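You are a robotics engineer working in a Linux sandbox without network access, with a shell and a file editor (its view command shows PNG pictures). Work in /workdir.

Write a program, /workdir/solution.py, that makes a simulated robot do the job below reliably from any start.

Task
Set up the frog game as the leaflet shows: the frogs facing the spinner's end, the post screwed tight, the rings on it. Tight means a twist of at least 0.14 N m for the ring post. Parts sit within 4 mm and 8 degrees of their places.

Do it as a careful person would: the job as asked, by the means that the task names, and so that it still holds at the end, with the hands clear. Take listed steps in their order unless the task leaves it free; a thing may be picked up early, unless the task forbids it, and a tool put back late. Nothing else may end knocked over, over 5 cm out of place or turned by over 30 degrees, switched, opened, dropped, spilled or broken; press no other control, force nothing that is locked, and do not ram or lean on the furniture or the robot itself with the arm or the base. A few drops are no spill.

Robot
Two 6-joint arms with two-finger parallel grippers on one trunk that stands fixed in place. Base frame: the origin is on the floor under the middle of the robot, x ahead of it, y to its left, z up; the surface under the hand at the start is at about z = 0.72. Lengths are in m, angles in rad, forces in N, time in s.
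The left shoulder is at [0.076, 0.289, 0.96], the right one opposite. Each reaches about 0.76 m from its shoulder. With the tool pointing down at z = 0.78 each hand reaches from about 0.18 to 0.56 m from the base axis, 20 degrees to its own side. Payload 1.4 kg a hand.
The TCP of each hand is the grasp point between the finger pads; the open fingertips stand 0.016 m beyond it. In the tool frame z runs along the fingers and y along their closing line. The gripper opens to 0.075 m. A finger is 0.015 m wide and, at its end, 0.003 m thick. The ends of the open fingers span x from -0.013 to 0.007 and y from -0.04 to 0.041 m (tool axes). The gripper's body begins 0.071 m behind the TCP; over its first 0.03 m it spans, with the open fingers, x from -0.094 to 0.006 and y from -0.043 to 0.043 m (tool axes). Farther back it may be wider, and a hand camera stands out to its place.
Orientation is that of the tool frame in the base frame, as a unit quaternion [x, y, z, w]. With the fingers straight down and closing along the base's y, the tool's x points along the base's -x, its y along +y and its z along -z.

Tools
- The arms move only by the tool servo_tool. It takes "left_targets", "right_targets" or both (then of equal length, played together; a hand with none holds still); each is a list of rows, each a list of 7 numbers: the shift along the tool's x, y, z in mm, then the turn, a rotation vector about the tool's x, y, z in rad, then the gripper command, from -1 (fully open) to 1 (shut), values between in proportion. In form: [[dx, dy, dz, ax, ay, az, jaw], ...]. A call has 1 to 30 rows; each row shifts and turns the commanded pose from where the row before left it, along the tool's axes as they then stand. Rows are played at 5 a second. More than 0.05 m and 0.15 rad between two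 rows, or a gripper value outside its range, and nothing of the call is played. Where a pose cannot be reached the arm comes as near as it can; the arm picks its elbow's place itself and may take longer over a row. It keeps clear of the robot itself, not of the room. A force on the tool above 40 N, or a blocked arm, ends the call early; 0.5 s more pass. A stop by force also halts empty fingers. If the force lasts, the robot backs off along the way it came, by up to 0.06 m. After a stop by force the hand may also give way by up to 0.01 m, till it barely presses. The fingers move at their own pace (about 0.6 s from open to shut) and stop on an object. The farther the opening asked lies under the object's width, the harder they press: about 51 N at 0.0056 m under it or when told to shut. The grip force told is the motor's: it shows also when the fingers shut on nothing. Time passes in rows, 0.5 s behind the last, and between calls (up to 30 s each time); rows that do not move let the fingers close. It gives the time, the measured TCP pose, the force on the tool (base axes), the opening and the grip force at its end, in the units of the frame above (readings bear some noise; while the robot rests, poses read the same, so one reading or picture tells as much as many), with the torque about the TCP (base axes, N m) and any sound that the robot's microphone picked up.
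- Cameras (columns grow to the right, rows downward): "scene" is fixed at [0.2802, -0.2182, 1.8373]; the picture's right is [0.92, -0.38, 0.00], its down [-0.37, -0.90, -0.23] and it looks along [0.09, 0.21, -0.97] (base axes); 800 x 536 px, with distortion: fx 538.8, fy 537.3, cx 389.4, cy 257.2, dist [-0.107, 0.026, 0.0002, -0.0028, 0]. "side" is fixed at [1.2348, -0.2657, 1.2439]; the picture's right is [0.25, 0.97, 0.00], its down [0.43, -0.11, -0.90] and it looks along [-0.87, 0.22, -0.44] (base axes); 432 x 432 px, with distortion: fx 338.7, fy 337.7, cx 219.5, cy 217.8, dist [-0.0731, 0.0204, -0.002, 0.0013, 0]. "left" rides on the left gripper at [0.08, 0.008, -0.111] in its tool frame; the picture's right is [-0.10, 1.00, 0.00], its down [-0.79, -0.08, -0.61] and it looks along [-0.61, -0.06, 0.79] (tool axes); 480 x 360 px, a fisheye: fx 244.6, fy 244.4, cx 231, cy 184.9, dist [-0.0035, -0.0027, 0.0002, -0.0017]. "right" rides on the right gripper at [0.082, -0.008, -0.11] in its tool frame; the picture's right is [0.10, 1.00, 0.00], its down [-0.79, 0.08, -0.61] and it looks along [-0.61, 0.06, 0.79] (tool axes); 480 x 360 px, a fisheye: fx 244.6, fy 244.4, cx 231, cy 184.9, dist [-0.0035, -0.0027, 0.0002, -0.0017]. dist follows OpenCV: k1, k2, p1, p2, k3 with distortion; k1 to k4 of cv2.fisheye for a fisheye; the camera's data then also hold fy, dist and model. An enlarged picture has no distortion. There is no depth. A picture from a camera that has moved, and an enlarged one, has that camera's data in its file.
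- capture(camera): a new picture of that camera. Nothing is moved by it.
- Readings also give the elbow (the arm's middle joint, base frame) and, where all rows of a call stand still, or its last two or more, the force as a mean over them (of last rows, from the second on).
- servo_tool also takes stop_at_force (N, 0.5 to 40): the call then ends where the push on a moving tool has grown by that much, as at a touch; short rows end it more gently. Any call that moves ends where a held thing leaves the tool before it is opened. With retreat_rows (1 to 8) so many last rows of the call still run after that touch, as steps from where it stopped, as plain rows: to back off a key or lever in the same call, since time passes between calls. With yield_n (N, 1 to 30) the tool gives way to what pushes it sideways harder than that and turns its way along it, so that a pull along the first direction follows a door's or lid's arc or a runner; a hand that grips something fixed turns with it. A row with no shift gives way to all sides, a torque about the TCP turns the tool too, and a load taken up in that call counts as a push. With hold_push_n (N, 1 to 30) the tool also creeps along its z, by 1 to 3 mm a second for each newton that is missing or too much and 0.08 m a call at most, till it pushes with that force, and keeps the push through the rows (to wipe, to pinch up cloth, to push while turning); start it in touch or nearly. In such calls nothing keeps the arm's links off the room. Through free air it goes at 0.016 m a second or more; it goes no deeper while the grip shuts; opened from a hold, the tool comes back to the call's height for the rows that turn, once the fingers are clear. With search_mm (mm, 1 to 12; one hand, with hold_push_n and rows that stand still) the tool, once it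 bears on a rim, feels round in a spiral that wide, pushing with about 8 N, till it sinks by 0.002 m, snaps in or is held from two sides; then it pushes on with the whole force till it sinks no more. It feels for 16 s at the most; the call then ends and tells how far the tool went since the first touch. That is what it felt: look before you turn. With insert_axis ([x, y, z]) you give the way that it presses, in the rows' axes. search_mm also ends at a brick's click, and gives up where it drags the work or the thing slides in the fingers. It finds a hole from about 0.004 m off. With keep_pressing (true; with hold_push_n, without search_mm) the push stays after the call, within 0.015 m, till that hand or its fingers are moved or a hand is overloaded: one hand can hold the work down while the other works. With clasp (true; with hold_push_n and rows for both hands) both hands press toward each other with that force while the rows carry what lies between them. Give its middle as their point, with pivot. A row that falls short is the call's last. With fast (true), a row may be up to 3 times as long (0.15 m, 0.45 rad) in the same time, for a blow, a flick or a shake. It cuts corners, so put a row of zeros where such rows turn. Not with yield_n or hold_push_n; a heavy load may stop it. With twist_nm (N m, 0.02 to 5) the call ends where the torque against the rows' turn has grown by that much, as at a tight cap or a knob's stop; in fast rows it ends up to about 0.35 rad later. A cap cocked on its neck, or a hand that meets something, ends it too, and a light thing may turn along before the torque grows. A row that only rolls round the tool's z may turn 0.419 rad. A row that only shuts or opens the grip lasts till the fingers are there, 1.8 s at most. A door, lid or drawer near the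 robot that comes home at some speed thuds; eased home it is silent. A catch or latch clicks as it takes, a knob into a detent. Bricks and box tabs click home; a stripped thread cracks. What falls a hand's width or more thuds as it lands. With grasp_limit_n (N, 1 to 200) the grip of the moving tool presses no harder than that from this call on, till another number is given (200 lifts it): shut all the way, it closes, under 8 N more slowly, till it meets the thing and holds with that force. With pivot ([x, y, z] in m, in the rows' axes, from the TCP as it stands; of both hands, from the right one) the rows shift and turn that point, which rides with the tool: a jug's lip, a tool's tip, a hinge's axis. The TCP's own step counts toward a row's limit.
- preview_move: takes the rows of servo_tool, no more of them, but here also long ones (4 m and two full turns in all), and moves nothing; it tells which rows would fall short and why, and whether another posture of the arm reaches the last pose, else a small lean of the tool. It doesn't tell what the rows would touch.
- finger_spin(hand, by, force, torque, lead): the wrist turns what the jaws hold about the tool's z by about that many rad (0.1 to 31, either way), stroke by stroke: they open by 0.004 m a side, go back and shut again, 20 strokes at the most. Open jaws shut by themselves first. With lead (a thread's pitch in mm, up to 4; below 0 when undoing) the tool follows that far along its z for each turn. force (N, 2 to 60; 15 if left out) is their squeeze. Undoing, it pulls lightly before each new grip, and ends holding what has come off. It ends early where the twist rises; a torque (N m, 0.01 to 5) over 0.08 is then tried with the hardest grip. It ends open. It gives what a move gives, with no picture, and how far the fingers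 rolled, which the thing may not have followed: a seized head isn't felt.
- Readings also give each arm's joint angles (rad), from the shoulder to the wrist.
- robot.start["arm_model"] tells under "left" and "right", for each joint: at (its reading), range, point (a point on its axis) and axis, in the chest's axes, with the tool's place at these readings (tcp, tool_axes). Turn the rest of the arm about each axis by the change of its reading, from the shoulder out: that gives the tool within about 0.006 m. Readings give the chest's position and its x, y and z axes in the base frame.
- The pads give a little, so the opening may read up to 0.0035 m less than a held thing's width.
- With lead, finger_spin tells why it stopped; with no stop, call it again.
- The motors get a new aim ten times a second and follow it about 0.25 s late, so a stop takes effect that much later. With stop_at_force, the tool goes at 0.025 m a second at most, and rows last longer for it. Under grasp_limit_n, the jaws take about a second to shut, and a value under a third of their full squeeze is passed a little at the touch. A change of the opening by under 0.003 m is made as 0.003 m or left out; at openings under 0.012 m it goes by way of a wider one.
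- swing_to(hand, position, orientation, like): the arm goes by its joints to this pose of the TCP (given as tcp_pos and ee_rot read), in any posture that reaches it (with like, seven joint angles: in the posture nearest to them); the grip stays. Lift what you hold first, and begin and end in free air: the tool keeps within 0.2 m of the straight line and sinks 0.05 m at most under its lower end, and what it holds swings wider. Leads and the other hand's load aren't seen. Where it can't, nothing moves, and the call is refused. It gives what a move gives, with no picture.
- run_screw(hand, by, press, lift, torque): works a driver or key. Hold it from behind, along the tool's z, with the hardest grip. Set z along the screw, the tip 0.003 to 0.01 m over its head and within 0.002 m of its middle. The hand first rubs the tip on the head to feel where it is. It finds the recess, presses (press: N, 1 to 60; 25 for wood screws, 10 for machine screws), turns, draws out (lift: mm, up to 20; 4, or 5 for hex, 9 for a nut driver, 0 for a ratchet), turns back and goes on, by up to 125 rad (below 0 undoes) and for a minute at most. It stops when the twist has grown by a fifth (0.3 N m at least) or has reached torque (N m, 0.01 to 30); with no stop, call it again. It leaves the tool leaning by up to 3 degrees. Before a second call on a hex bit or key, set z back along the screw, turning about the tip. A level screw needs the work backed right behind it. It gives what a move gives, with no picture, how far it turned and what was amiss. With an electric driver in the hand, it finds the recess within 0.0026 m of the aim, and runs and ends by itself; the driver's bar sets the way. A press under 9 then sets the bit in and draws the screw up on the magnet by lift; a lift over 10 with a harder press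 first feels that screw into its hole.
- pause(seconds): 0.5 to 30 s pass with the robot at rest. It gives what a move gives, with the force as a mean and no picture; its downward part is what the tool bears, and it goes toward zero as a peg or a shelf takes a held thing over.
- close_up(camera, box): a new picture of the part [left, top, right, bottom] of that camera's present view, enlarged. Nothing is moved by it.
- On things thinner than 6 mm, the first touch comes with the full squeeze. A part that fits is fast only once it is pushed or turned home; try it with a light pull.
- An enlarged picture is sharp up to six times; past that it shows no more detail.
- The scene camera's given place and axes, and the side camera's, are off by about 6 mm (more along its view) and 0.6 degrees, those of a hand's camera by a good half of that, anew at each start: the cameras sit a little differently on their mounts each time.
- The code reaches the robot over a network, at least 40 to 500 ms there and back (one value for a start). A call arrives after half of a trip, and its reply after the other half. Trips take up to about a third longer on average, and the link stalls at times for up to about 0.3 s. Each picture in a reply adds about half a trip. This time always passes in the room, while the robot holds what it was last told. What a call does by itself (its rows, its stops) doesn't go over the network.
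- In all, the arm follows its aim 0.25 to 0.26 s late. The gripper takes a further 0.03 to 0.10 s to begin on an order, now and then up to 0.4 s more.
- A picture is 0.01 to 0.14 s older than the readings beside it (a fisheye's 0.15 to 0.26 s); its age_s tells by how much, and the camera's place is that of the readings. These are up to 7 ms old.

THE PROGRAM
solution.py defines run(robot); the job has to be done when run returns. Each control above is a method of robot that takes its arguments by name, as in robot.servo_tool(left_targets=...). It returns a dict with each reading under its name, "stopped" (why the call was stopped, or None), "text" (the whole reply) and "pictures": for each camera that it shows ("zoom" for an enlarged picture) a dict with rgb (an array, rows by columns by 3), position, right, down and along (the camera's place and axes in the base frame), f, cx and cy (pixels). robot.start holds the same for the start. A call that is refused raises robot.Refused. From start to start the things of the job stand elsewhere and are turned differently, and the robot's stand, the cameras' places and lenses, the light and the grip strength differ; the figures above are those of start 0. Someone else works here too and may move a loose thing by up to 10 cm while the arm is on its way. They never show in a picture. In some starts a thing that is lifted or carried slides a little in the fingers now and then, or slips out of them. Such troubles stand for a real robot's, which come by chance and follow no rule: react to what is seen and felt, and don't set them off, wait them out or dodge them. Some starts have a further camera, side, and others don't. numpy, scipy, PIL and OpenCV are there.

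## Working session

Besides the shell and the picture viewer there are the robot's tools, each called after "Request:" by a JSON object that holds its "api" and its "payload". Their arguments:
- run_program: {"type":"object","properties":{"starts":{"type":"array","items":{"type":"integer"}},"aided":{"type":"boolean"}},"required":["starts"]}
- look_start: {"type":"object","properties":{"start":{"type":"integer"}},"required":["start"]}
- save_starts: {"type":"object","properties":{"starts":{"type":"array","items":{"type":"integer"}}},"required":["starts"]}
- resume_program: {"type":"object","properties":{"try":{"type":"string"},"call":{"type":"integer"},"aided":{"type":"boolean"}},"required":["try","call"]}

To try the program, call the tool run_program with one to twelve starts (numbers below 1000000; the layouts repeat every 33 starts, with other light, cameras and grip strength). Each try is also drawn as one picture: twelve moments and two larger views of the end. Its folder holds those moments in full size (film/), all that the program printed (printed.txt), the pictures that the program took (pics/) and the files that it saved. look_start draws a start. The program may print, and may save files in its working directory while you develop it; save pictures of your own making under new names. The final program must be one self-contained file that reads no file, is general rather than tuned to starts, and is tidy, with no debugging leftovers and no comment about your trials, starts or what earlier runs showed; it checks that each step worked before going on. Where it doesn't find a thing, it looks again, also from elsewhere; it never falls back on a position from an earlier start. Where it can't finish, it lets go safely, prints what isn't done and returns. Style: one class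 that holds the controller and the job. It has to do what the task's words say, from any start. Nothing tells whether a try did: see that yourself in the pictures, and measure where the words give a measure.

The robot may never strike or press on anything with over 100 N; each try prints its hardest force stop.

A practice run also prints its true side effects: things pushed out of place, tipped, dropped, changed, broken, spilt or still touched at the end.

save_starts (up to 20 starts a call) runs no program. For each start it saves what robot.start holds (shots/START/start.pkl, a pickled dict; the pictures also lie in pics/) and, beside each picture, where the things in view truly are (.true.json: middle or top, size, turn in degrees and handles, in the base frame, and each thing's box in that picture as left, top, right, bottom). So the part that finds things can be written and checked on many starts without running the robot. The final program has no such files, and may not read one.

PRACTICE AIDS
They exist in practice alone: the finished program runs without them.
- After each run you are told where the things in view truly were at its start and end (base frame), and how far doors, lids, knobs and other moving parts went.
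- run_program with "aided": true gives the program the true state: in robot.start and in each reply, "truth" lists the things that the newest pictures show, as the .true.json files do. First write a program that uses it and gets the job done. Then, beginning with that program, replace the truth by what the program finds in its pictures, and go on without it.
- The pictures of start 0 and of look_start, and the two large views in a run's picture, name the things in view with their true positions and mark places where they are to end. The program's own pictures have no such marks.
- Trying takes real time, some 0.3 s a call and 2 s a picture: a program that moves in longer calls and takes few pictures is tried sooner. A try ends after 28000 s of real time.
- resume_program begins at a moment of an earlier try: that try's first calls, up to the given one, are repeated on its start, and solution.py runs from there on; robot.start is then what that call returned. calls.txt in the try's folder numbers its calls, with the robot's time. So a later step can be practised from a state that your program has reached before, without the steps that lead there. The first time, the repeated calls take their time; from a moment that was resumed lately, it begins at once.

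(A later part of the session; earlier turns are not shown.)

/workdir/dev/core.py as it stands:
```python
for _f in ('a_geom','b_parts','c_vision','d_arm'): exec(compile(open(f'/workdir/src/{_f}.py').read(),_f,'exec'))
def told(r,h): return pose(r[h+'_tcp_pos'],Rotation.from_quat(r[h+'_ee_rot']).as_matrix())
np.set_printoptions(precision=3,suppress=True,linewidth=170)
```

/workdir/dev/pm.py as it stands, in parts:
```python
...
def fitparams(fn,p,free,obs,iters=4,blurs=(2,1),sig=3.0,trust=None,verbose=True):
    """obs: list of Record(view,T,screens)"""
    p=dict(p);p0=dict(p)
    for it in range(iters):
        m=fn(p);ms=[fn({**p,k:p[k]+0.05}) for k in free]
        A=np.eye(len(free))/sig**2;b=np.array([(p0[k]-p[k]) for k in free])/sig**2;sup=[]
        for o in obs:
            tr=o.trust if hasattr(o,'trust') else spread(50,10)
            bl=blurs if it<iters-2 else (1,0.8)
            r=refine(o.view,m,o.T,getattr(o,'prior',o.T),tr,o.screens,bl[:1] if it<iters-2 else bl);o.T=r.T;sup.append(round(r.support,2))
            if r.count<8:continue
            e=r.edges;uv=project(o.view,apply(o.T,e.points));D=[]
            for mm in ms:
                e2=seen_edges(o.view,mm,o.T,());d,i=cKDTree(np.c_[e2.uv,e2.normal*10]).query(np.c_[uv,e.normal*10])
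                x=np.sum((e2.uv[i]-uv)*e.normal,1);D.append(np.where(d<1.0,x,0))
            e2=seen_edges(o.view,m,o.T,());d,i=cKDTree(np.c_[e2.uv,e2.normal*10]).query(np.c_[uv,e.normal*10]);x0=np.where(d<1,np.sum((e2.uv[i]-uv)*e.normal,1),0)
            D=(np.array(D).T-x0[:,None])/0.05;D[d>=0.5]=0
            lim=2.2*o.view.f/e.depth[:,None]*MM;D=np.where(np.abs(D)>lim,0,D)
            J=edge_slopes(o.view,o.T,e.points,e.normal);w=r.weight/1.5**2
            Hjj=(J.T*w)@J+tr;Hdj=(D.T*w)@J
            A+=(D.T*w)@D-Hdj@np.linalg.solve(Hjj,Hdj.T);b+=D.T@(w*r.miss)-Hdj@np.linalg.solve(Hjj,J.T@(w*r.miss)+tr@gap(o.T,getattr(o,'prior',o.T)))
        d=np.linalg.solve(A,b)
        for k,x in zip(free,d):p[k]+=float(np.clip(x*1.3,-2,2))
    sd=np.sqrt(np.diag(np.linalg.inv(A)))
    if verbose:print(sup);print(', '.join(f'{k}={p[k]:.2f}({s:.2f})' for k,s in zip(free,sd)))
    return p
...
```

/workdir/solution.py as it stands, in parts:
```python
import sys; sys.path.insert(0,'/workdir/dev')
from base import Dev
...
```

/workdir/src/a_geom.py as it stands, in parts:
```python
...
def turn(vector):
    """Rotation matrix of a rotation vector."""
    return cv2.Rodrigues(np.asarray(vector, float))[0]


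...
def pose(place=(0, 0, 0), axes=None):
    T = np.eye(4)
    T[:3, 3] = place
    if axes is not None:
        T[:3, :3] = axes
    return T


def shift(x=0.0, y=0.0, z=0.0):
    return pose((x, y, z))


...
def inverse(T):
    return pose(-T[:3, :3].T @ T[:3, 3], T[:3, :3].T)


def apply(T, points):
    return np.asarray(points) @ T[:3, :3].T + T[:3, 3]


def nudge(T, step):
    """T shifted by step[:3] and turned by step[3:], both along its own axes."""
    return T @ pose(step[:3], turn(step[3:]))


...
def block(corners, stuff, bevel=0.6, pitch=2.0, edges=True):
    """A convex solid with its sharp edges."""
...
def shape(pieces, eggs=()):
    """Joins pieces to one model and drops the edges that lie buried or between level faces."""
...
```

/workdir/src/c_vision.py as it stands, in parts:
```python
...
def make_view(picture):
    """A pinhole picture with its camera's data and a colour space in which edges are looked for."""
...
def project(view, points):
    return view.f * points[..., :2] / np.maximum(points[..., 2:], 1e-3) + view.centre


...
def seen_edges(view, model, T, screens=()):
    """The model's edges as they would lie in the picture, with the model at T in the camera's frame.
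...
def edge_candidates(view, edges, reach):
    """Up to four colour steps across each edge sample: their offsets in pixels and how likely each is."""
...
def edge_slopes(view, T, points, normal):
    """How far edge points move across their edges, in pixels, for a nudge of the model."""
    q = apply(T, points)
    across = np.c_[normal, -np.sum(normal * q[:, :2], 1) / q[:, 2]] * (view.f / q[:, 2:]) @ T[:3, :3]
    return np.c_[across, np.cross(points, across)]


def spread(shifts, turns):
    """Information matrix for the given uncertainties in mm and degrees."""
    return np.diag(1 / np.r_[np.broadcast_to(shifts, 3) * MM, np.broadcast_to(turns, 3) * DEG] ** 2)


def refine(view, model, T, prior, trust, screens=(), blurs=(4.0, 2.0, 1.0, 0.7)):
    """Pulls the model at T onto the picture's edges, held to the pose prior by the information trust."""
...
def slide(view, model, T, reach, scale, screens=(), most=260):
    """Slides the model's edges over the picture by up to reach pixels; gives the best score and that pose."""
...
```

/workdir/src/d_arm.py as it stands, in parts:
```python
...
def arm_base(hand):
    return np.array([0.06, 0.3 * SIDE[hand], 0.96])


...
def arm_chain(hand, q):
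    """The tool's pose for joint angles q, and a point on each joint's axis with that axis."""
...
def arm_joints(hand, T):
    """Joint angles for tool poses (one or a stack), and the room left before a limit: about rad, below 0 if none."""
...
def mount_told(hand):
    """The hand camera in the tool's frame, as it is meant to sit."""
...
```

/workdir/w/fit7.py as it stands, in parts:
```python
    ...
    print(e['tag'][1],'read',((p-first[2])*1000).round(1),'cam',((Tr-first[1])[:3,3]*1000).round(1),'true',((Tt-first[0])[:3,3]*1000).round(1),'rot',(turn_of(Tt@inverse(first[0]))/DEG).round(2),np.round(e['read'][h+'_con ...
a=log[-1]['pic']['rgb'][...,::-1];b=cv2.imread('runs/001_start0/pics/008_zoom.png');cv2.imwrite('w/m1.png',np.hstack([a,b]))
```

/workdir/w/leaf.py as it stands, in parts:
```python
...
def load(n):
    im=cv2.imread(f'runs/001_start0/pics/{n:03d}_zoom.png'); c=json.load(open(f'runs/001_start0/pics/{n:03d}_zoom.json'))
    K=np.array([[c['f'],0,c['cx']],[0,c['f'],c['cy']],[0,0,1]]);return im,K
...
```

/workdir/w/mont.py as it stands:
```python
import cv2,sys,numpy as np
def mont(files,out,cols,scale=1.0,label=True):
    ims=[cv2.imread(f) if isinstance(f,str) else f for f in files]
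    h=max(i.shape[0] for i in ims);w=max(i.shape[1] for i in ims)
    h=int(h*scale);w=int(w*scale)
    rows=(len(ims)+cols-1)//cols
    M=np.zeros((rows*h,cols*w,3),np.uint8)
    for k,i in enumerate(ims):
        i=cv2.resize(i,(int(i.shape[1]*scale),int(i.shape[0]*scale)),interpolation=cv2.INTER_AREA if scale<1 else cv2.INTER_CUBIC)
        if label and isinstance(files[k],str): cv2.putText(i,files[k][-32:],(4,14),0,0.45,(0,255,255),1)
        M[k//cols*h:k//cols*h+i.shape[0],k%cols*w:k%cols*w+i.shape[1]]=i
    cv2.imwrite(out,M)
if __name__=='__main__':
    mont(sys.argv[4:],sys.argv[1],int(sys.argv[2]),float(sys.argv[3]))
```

View /workdir/w/m2.png

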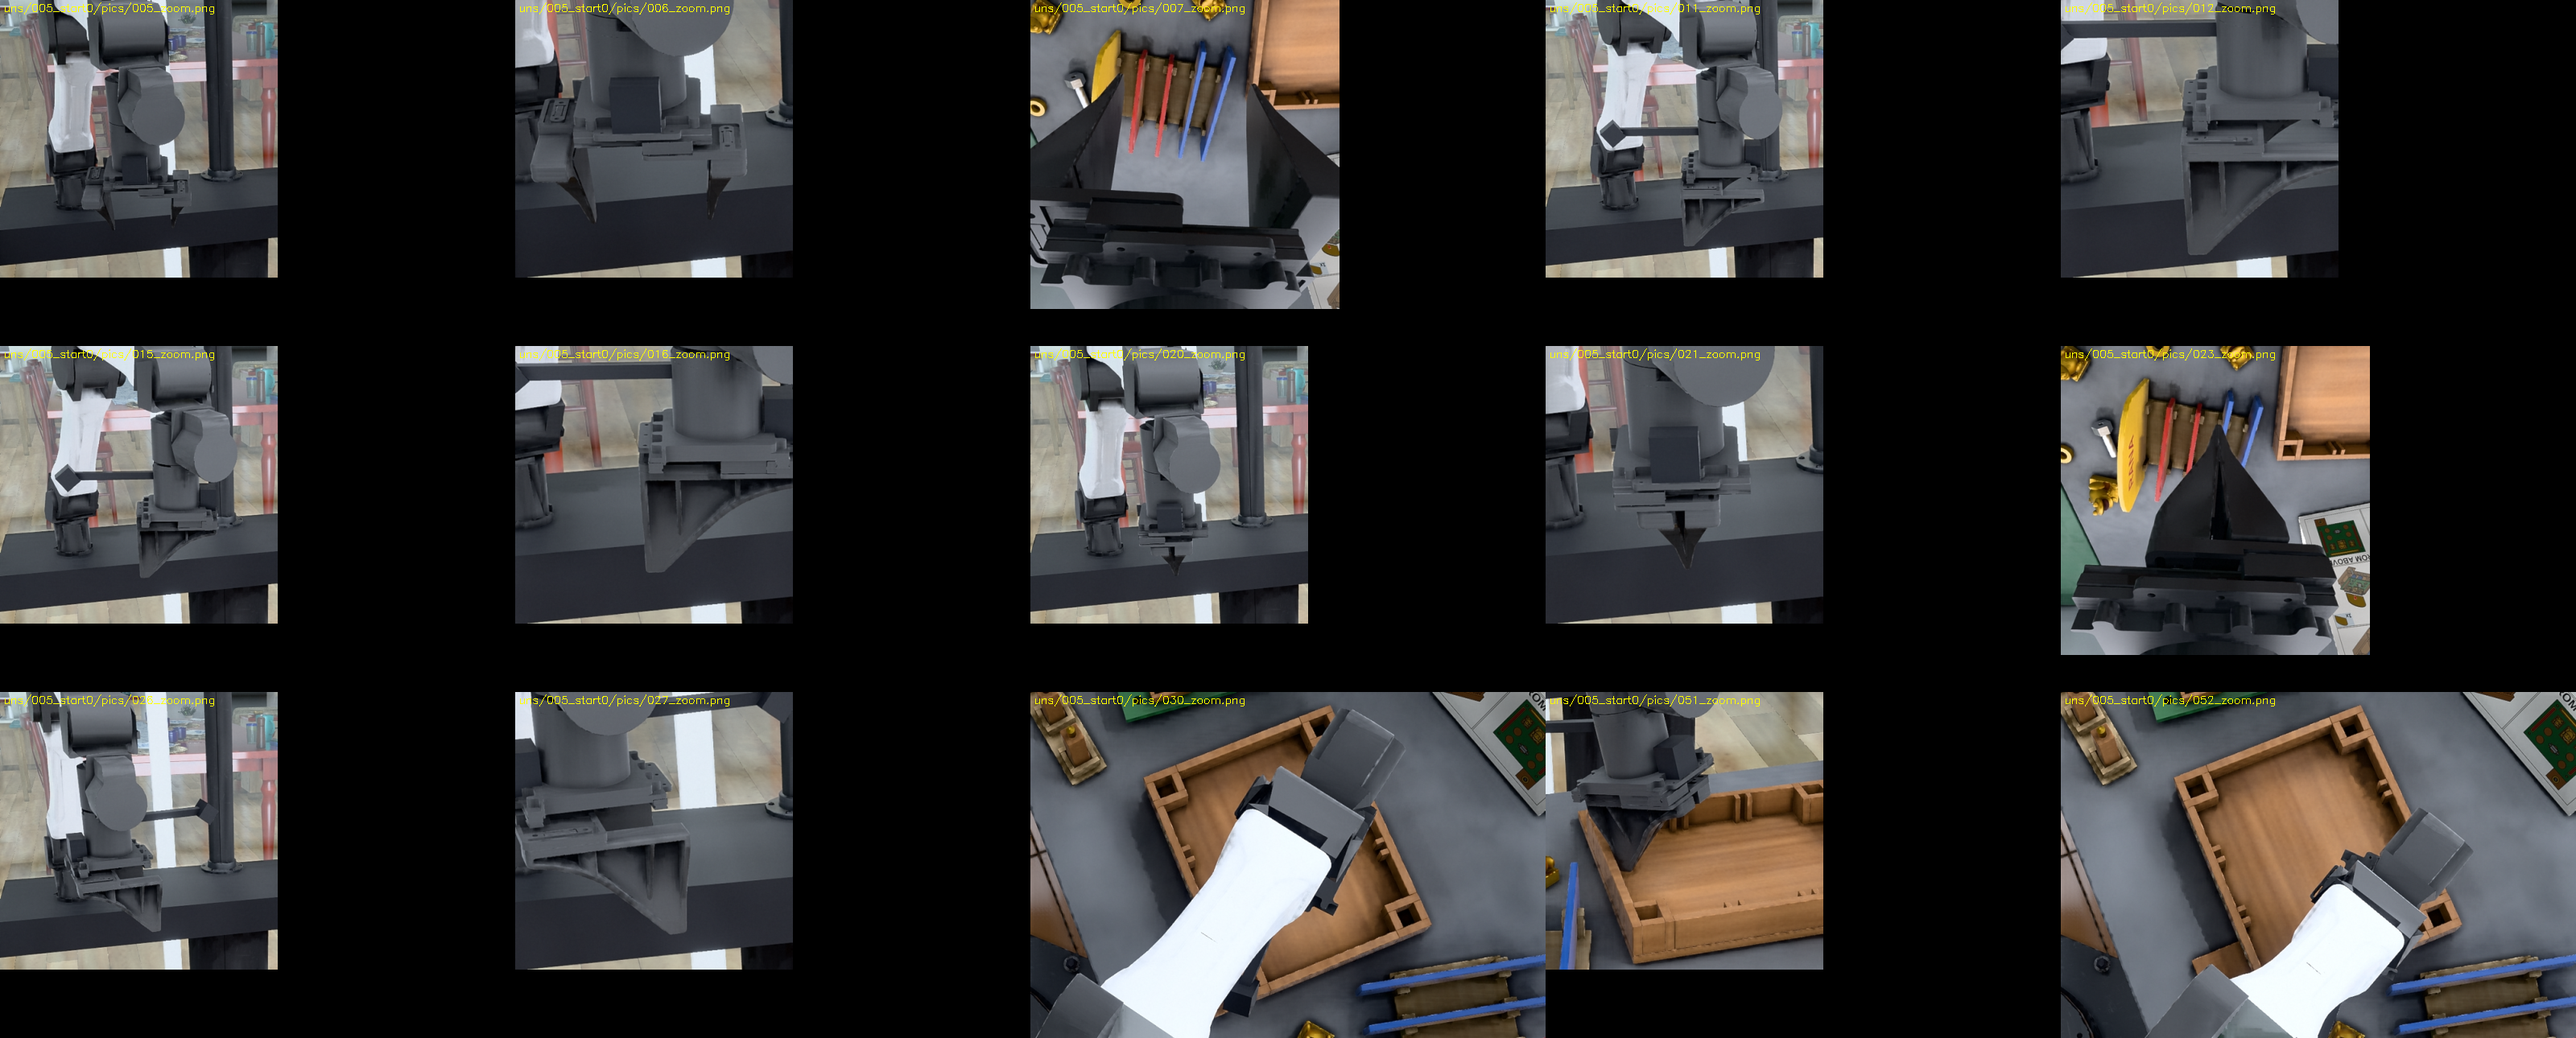

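```bash
cd /workdir; cat > w/grip.py <<'E'
import sys,pickle;sys.path.insert(0,'dev');sys.path.insert(0,'w')
from core import *
from mont import mont
L=pickle.load(open('runs/005_start0/log.pkl','rb'))
for i,l in enumerate(L):print(i,l['cam'],l['tag'],round(l['pic']['f']),l['read']['right_gripper_width'])
def rect(l,a,b,o,ra,rb,s=3):
    v=make_view(l['pic']);T=inverse(v.told)@told(l['read'],'right')
    U,V=np.meshgrid(np.arange(ra[0],ra[1],1/s),np.arange(rb[0],rb[1],1/s))
    P=(U[...,None]*a+V[...,None]*b+np.array(o))*MM
    im=cv2.remap(v.rgb[...,::-1].copy(),project(v,apply(T,P)).astype(np.float32),None,cv2.INTER_CUBIC)
    im=(255*(im/255.)**0.6).astype(np.uint8)
    for u in range(-200,200,20):
        cv2.line(im,(int((u-ra[0])*s),0),(int((u-ra[0])*s),2000),(0,255,255) if u==0 else (0,120,0),1);cv2.putText(im,str(u),(int((u-ra[0])*s)+2,12),0,0.35,(0,0,255))
    for u in range(-300,200,20):
        cv2.line(im,(0,int((u-rb[0])*s)),(2000,int((u-rb[0])*s)),(0,255,255) if u==0 else (0,120,0),1);cv2.putText(im,str(u),(2,int((u-rb[0])*s)-2),0,0.35,(0,0,255))
    return im
S=[l for l in L if l['cam']=='side']
mont([rect(S[4],-X,Z,(0,0,0),(-110,130),(-260,40)),rect(S[5],-X,Z,(0,0,0),(-30,110),(-135,40),5.1),rect(S[0],Y,Z,(-44,0,0),(-120,120),(-260,40))],'w/m1.png',3)
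E
python3 w/grip.py
```

```text
0 side hand 1003 0.0749
1 side hand 1976 0.0749
2 right fingers 387 0.0749
3 side hand 1003 0.0749
4 side hand 1976 0.0749
5 side hand 1003 0.0
6 side hand 1976 0.0
7 side hand 1003 0.0
8 side hand 1976 0.0
9 right fingers 387 0.0
10 side hand 1003 0.0745
11 side hand 1976 0.0745
12 scene tray 1789 0.0
13 side hand 1672 0.0
14 scene tray 1789 0.0
```

View /workdir/w/m1.png

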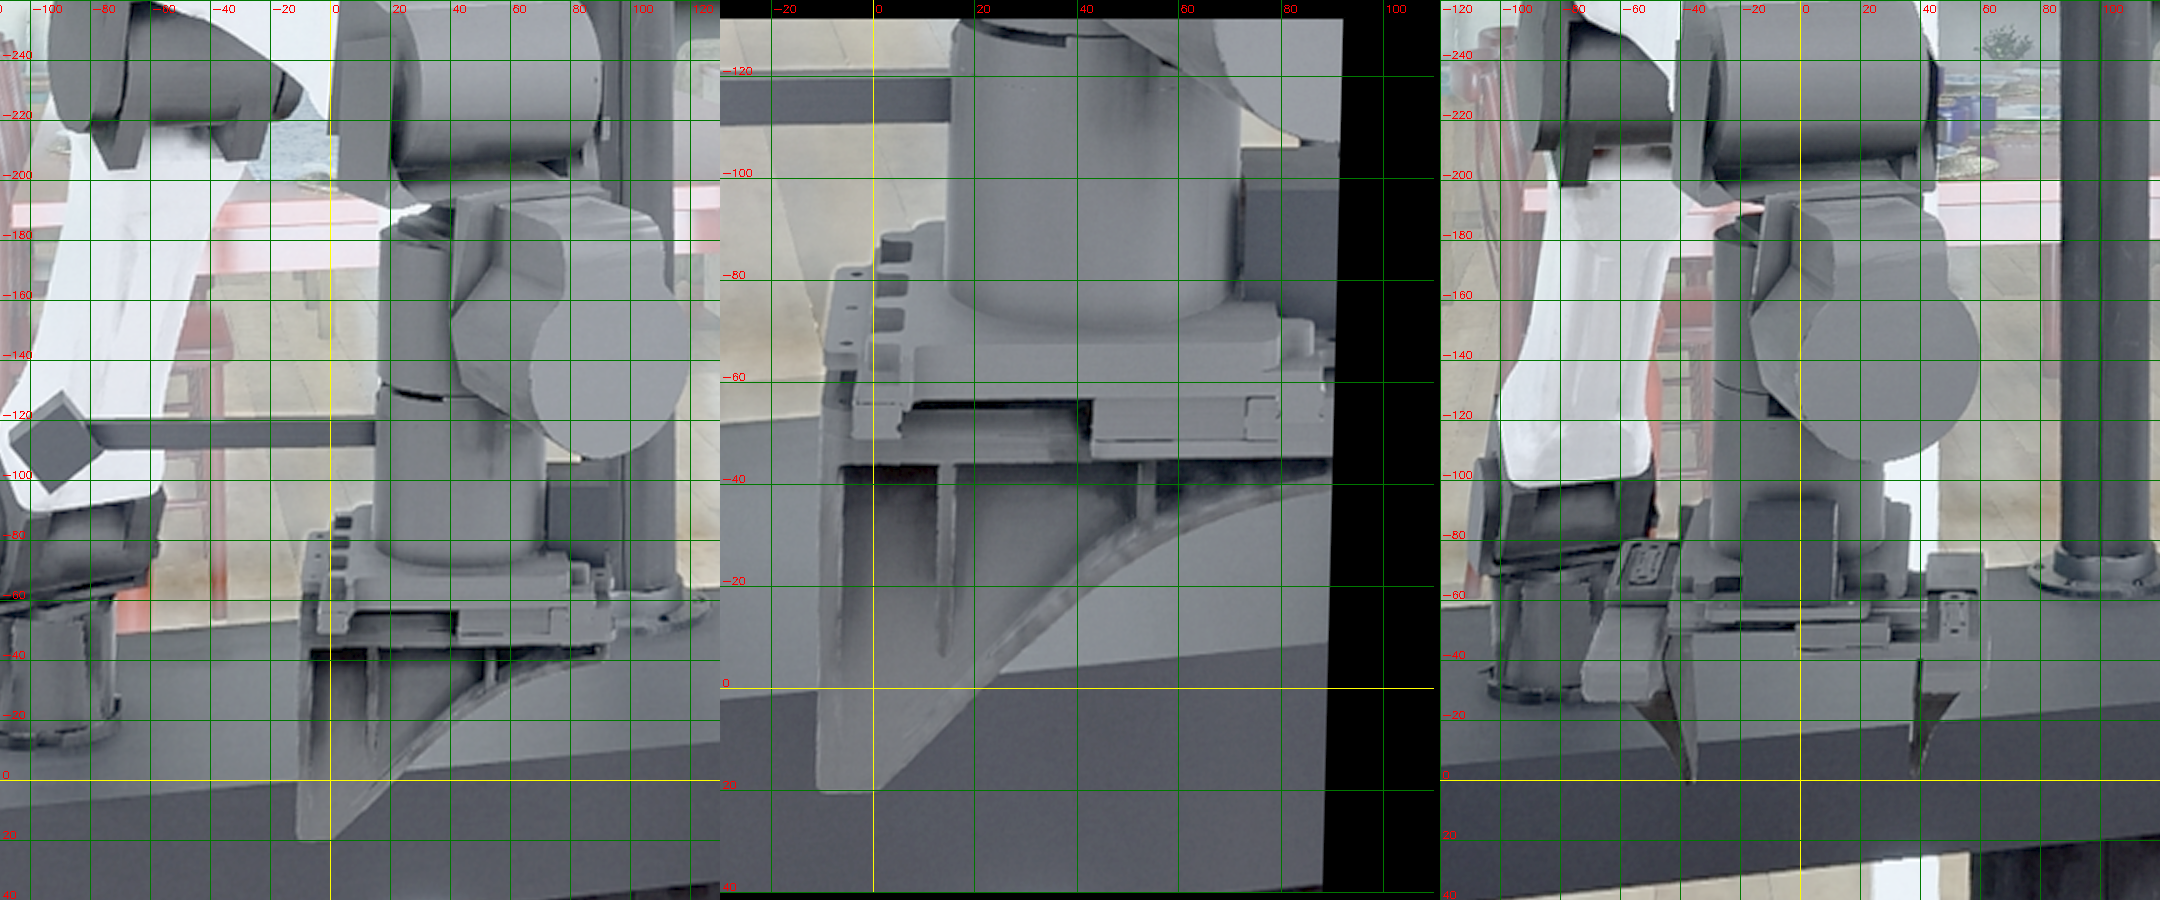

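```bash
cd /workdir; cat > dev/fit.py <<'E'
import sys;sys.path.insert(0,'/workdir/dev');sys.path.insert(0,'/workdir/w')
from core import *
from scipy.spatial import cKDTree
from mont import mont
import pickle
def draw(view,model,T,screens=(),s=2,img=None,col=None,gamma=1):
    im=cv2.resize(view.rgb[...,::-1],None,fx=s,fy=s,interpolation=cv2.INTER_CUBIC) if img is None else img
    if gamma!=1: im=(255*(im/255.)**gamma).astype(np.uint8)
    e=seen_edges(view,model,T,screens)
    for uv,n,k in zip(e.uv,e.normal,e.kind):
        q=(uv+0.5)*s-0.5;t=n[::-1]*[1,-1]*1.2
        cv2.line(im,tuple(np.round((q-t)*16).astype(int)),tuple(np.round((q+t)*16).astype(int)),col or ((255,0,255) if k else (255,255,0)),1,cv2.LINE_AA,4)
    return im
def bundle(fn,p,free,groups,blurs=(6,4,3,2,1.5,1,1),sig=3.0,kinds=(0,1)):
    """groups: Record(T,prior,trust,pics=[Record(view,arg,pre(optional 4x4),screens)]); model=fn(p,arg); pose in camera = pre@T"""
    p=dict(p);p0=dict(p);n=len(free)
    for blur in blurs:
        cache={}
        def M(k,arg):
            if (k,arg) not in cache: cache[k,arg]=fn(p if k is None else {**p,k:p[k]+0.02},arg)
            return cache[k,arg]
        data=[]
        for gi,g in enumerate(groups):
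            for c in g.pics:
                T=getattr(c,'pre',np.eye(4))@g.T
                e=seen_edges(c.view,M(None,c.arg),T,getattr(c,'screens',()))
                if len(e.uv)<5:continue
                off,worth=edge_candidates(c.view,e,int(2.5*blur+2));worth=worth*np.isin(e.kind,kinds)[:,None];D=[]
                for k in free:
                    e2=seen_edges(c.view,M(k,c.arg),T,());d,i=cKDTree(np.c_[e2.uv,e2.normal*10]).query(np.c_[e.uv,e.normal*10])
                    D.append(np.where(d<0.8,np.sum((e2.uv[i]-e.uv)*e.normal,1),0)/0.02)
                J=np.zeros((len(off),n+6*len(groups)));J[:,:n]=np.array(D).T if n else 0;J[:,n+6*gi:n+6*gi+6]=edge_slopes(c.view,T,e.points,e.normal)
                data.append((J,off,worth,gi))
        J=np.concatenate([d[0] for d in data]);off=np.concatenate([d[1] for d in data]);worth=np.concatenate([d[2] for d in data])
        A0=np.zeros((J.shape[1],)*2);b0=np.zeros(J.shape[1]);A0[:n,:n]=np.eye(n)/sig**2;b0[:n]=[(p0[k]-p[k])/sig**2 for k in free]
        for gi,g in enumerate(groups):
            s=slice(n+6*gi,n+6*gi+6);A0[s,s]=g.trust;b0[s]=g.trust@gap(g.T,g.prior)
        x=np.zeros(J.shape[1])
        for _ in range(6):
            miss=off-(J@x)[:,None];pull=worth*np.exp(-0.5*(miss/blur)**2);w=pull.sum(1)/(pull.sum(1)+0.15)/(1.0*max(1,blur))**2
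            m=np.sum(pull*off,1)/(pull.sum(1)+1e-9);A=A0+(J.T*w)@J;x=np.linalg.solve(A,b0+J.T@(w*m))
        for k,v in zip(free,x):p[k]+=float(v)
        for gi,g in enumerate(groups):g.T=nudge(g.T,x[n+6*gi:n+6*gi+6])
    sd=np.sqrt(np.diag(np.linalg.inv(A)))
    sup=np.minimum(pull.max(1)/0.45,1);i=0;o=[]
    for d in data:o.append(round(float(sup[i:i+len(d[1])].mean()),2));i+=len(d[1])
    print(o);print(', '.join(f'{k}={p[k]:.2f}({s:.2f})' for k,s in zip(free,sd)))
    return p
E
cat > w/fing.py <<'E'
import sys;sys.path.insert(0,'/workdir/dev')
from fit import *
ZS=(16,8,-2,-12,-22,-34,-46)
P=dict(xa=6,xb0=-6,xb1=-13,xb2=-22,xb3=-31,xb4=-41,xb5=-56,xb6=-80,t0=2.5,t1=4,t2=6.5,t3=10,t4=15,t5=21,t6=24,g0=0,gs=2.0,zt=16)
def fn(p,w):
    o=[]
    for s in(1,-1):
        sec=[]
        for k,z in enumerate(ZS):
            z=p['zt'] if k==0 else z
            g=p['g0']+p['gs']*(16-z)/62
            sec.append([(p['xa'],s*(w/2+g),z),(p['xa'],s*(w/2+p[f't{k}']),z),(p[f'xb{k}'],s*(w/2+g),z),(p[f'xb{k}'],s*(w/2+p[f't{k}']),z)])
        o+=[block(a+b,'black',bevel=0.0,pitch=1.2) for a,b in zip(sec,sec[1:])]
    m=shape(o);r=m.rows
    m.rows=r[(np.abs(r[:,5])>0.2)|(r[:,2]>0.014)]
    return m
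G=[]
for s in (0,6,10):
    L=pickle.load(open(f'runs/006_start{s}/log.pkl','rb'))
    for h in HANDS:
        pics=[Record(view=make_view(l['pic']),arg=l['read'][h+'_gripper_width']*1000) for l in L if l['tag']=='fingers' and l['cam']==h]
        T=inverse(mount_told(h));g=Record(T=T,prior=T,trust=spread(3,0.4),pics=pics,h=h)
        c=pics[0];m=fn(P,c.arg);best=[]
        for dz in(-6,-3,0,3,6):
            sc,U=slide(c.view,m,shift(z=dz*MM)@T,30,2);best.append(refine(c.view,m,U,T,g.trust,blurs=(6,4,2)))
        g.T=max(best,key=lambda r:r.support).T;G.append(g)
free=[k for k in P if k not in('zt','xa')]
P=bundle(fn,P,free,G,blurs=(6,4,2,1.5,1),kinds=(1,))
for g in G:print(g.h,gap(mount_told(g.h),inverse(g.T))*np.r_[[1000]*3,[57.3]*3])
mont([draw(g.pics[k].view,fn(P,g.pics[k].arg),g.T,s=1.4,gamma=.6) for g,k in zip(G,(0,1,2,3,0,0))],'w/m1.png',3)
pickle.dump((P,[g.T for g in G]),open('w/fing.pkl','wb'))
E
export OMP_NUM_THREADS=1; time python3 w/fing.py
```

```text
[0.58, 0.46, 0.5, 0.55, 0.36, 0.25, 0.48, 0.37, 0.47, 0.33, 0.53, 0.41, 0.31, 0.28, 0.46, 0.39, 0.48, 0.38, 0.54, 0.48, 0.31, 0.24, 0.54, 0.28]
xb0=-6.36(0.34), xb1=-16.50(0.22), xb2=-25.08(0.18), xb3=-32.72(0.20), xb4=-41.43(0.22), xb5=-50.07(0.30), xb6=-65.54(0.99), t0=1.99(0.05), t1=3.22(0.03), t2=4.83(0.03), t3=6.37(0.04), t4=10.32(0.06), t5=15.09(0.07), t6=19.93(0.08), g0=-0.32(0.02), gs=1.95(0.04)
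left [-2.58   6.226 -3.107  1.981  0.265 -0.145]
right [-0.351  7.931  3.879  1.738 -0.123  0.616]
left [-1.516  3.959  2.238  1.484 -0.463 -0.24 ]
right [-2.69   5.687 -4.305  1.593 -0.524  0.151]
left [-0.706  5.454  2.16   1.728  0.266 -0.247]
right [ 1.749  4.034 -0.342  2.067 -0.081 -0.075]
real	0m36.409s
user	0m35.873s
sys	0m0.576s
```

View /workdir/w/m1.png

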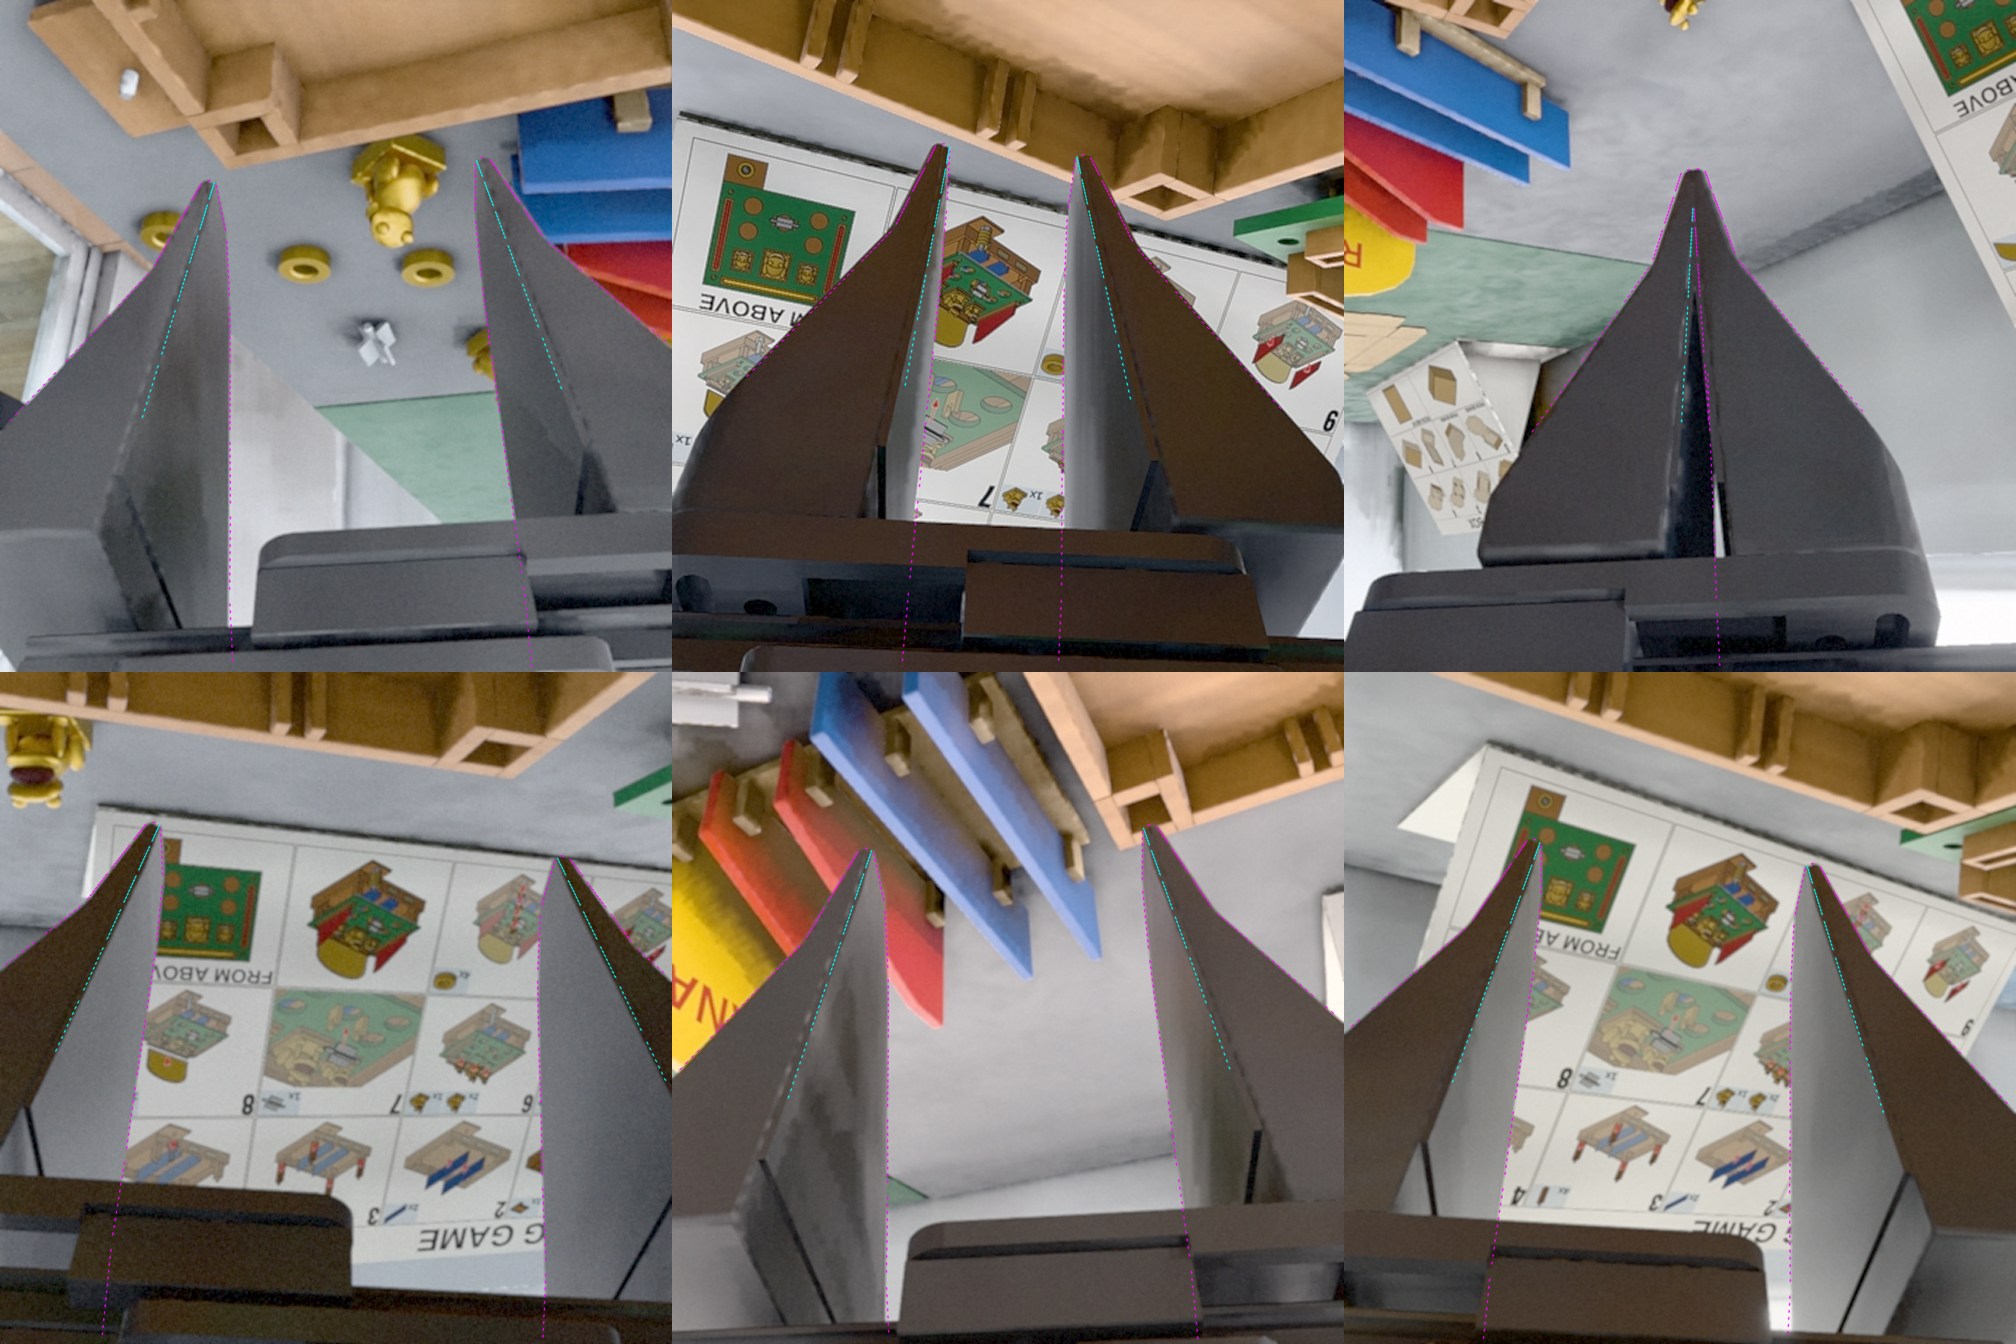

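```bash
cd /workdir; sed -i "s/zt=16)/zt=16,xs=0)/; s/(p\['xa'\],/(p['xa']+p['xs']*(16-z)\/62,/g" w/fing.py; sed -i "s/^free=.*/free=[k for k in P if k not in('zt','xa')]/; s/blurs=(6,4,2,1.5,1),kinds/blurs=(6,4,3,2,1.5,1,1),sig=8,kinds/; s/t0=2.5,t1=4,t2=6.5,t3=10,t4=15,t5=21,t6=24/t0=2,t1=3.2,t2=4.8,t3=6.4,t4=10.3,t5=15,t6=20/" w/fing.py; export OMP_NUM_THREADS=1; time python3 w/fing.py; cat w/fit6.py | head -60
```

```text
[0.59, 0.51, 0.42, 0.56, 0.37, 0.28, 0.37, 0.39, 0.47, 0.39, 0.43, 0.42, 0.32, 0.35, 0.39, 0.41, 0.49, 0.42, 0.45, 0.5, 0.32, 0.28, 0.42, 0.29]
xb0=-4.99(0.35), xb1=-14.26(0.24), xb2=-22.50(0.22), xb3=-29.20(0.24), xb4=-36.64(0.30), xb5=-45.38(0.36), xb6=-53.06(0.61), t0=2.61(0.05), t1=3.65(0.04), t2=4.99(0.03), t3=6.09(0.04), t4=9.46(0.06), t5=13.97(0.07), t6=18.49(0.09), g0=-0.08(0.02), gs=1.51(0.04), xs=4.19(0.21)
left [-3.336  1.344 -5.86   0.087  0.504 -0.002]
right [ 0.606  3.135  1.057 -0.232 -0.44   0.518]
left [-2.358 -0.681 -0.464 -0.385 -0.184 -0.086]
right [-1.701  1.105 -7.137 -0.154 -0.872 -0.034]
left [-1.499  0.9   -0.553 -0.089  0.518 -0.137]
right [ 2.467 -0.602 -3.025  0.241 -0.319 -0.25 ]
import sys;sys.path[:0]=['dev','w']
from core import *
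import pickle
from scipy.optimize import least_squares
cal=pickle.load(open('w/cal2.pkl','rb'))
def grav(h,q):
    T,P,A=arm_chain(h,q)
    ms=[(1.4,(P[1]+P[2])/2,2),(1.0,(P[2]+P[3])/2,3),(0.45,P[3]*0.5+P[4]*0.5,4),(0.4,P[4],5),(0.7,P[4]+0.06*T[:3,2],6)]
    return np.array([sum(np.cross(c-P[j],[0,0,-9.81*m])@A[j] for m,c,k in ms if j<k) for j in range(6)])
mode=sys.argv[1]
for s in(0,6,10):
  for h in HANDS:
    cs=[c for c in cal if c['s']==s and c['h']==h and c['sup']>(0.74 if c['tag']=='tray' else 0.6)]
    M=mount_told(h)
    for c in cs:c['q']=arm_joints(h,c['told']@inverse(M))[0];c['g']=grav(h,c['q']);c['qr']=joints_read(c['read'],h)
    def res(x,show=0):
        out=[]
        for c in cs:
            q=c['q'];dq=x[:6].copy()
            if 'g' in mode:dq+=x[18:24]*c['g']
            if 's' in mode:dq+=x[24:30]*(q-[0,0.6,1.3,1,0,0])
            if 'b' in mode:dq+=x[30:36]*np.tanh(c['g']/0.05)
            C=nudge(arm_chain(h,q+dq)[0]@M,x[6:12])
            O=pose(c['T0'][:3,3]+[*x[12:14],0],c['T0'][:3,:3]) if c['tag']=='tray' else pose(c['T0'][:3,3]+[*x[14:16],0],turn(Z*x[16])@c['T0'][:3,:3])
            Cs=O@inverse(c['T']);g=gap(C@inverse(M),Cs@inverse(M));out.append(np.r_[g[:3]/MM,g[3:]/DEG*4])
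        out=np.array(out)
        if show:return out
        return np.r_[out.ravel(),x[:6]/0.1,x[6:9]/0.004,x[9:12]/0.006,x[12:16]/0.02,x[16:18]/0.01,x[18:24]/0.05,x[24:30]/0.05,x[30:36]/0.03]
    r=least_squares(res,np.zeros(36),x_scale=0.01,loss='soft_l1');x=r.x;o=res(x,1)
    print(s,h,len(cs),'rms',np.sqrt((o**2).mean(0))*[1,1,1,.25,.25,.25],'\n   dq',x[:6]/DEG,'mount',x[6:9]*1000,x[9:12]/DEG,'tray',cs[0]['T0'][:2,3]+x[12:14],x[14:16]*1000)
    for k,a in(('g',18),('s',24),('b',30)):
        if k in mode:print('  ',k,x[a:a+6]/DEG)
    if len(sys.argv)>2 and s==int(sys.argv[2]):print(np.c_[[c['q'] for c in cs],o*[1,1,1,.25,.25,.25]].round(2))
real	0m47.003s
user	0m46.475s
sys	0m0.560s
```

```bash
cd /workdir; cat > solution.py <<'E'
import sys,pickle,time; sys.path.insert(0,'/workdir/dev')
from core import *
def run(robot):
    rng=np.random.default_rng(1)
    last=robot.start;C={h:told(last,h) for h in HANDS};log=[]
    def play(goals,tag,**kw):
        nonlocal last
        q0={h:arm_joints(h,C[h])[0] for h in HANDS}
        n=1
        while True:
            rows={}
            for h in HANDS:
                P=[C[h]]+[arm_chain(h,q0[h]+(goals[h]-q0[h])*(k+1)/n)[0] for k in range(n)]
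                rows[h]=np.array([gap(a,b) for a,b in zip(P,P[1:])])
            R=np.concatenate(list(rows.values()))
            if np.linalg.norm(R[:,:3],axis=1).max()<0.048 and np.linalg.norm(R[:,3:],axis=1).max()<0.145:break
            n+=1
        t=time.time()
        last=robot.servo_tool(**{h+'_targets':[[*map(float,r[:3]*1000),*map(float,r[3:]),-1] for r in rows[h]] for h in HANDS},**kw)
        for h in HANDS:C[h]=arm_chain(h,goals[h])[0]
        log.append(dict(tag=tag,n=n,cmd={h:goals[h].copy() for h in HANDS},read={k:v for k,v in last.items() if k!='pictures'},dt=time.time()-t))
        if last['stopped']:print(tag,last['stopped'])
    posts=[(0.30,0.0,0.1,0,0.9),(0.45,0.1,0.2,0.6,0.86),(0.55,-0.2,0.55,0,0.86),(0.55,0.1,0.7,-0.5,0.92),(0.40,-0.5,0.0,-1.2,0.88),(0.42,0.0,0.5,1.1,0.95)]
    for pi,(r,az,tilt,yaw,z) in enumerate(posts):
        base={}
        for h in HANDS:
            s=SIDE[h];a=-s*az;b=arm_base(h)
            T=pose([b[0]+r*np.cos(a),b[1]+r*np.sin(a),z+0.06],turn(Z*(a-s*yaw))@turn(-Y*tilt)@DOWN);base[h],room=arm_joints(h,T);print(h,base[h],room)
        play(base,('big',pi))
        if pi==0:print(last['text'])
        for k in range(10):
            amp=(0.05,0.05,0.05,0.02,0.05,0.01,0.05,0.03,0.03,0.05)[k]
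            play({h:base[h]+rng.choice([-1,1],6)*amp*rng.uniform(0.6,1,6)*[0.6,0.6,1,1.5,1.5,1.5] for h in HANDS},('step',pi))
        last=robot.pause(seconds=1.0);log.append(dict(tag=('pause',pi),n=0,cmd=log[-1]['cmd'],read={k:v for k,v in last.items() if k!='pictures'},dt=0))
    pickle.dump((log,{k:v for k,v in robot.start.items() if k!='pictures'}),open('log.pkl','wb'))
E
```

```text
(no output)
```

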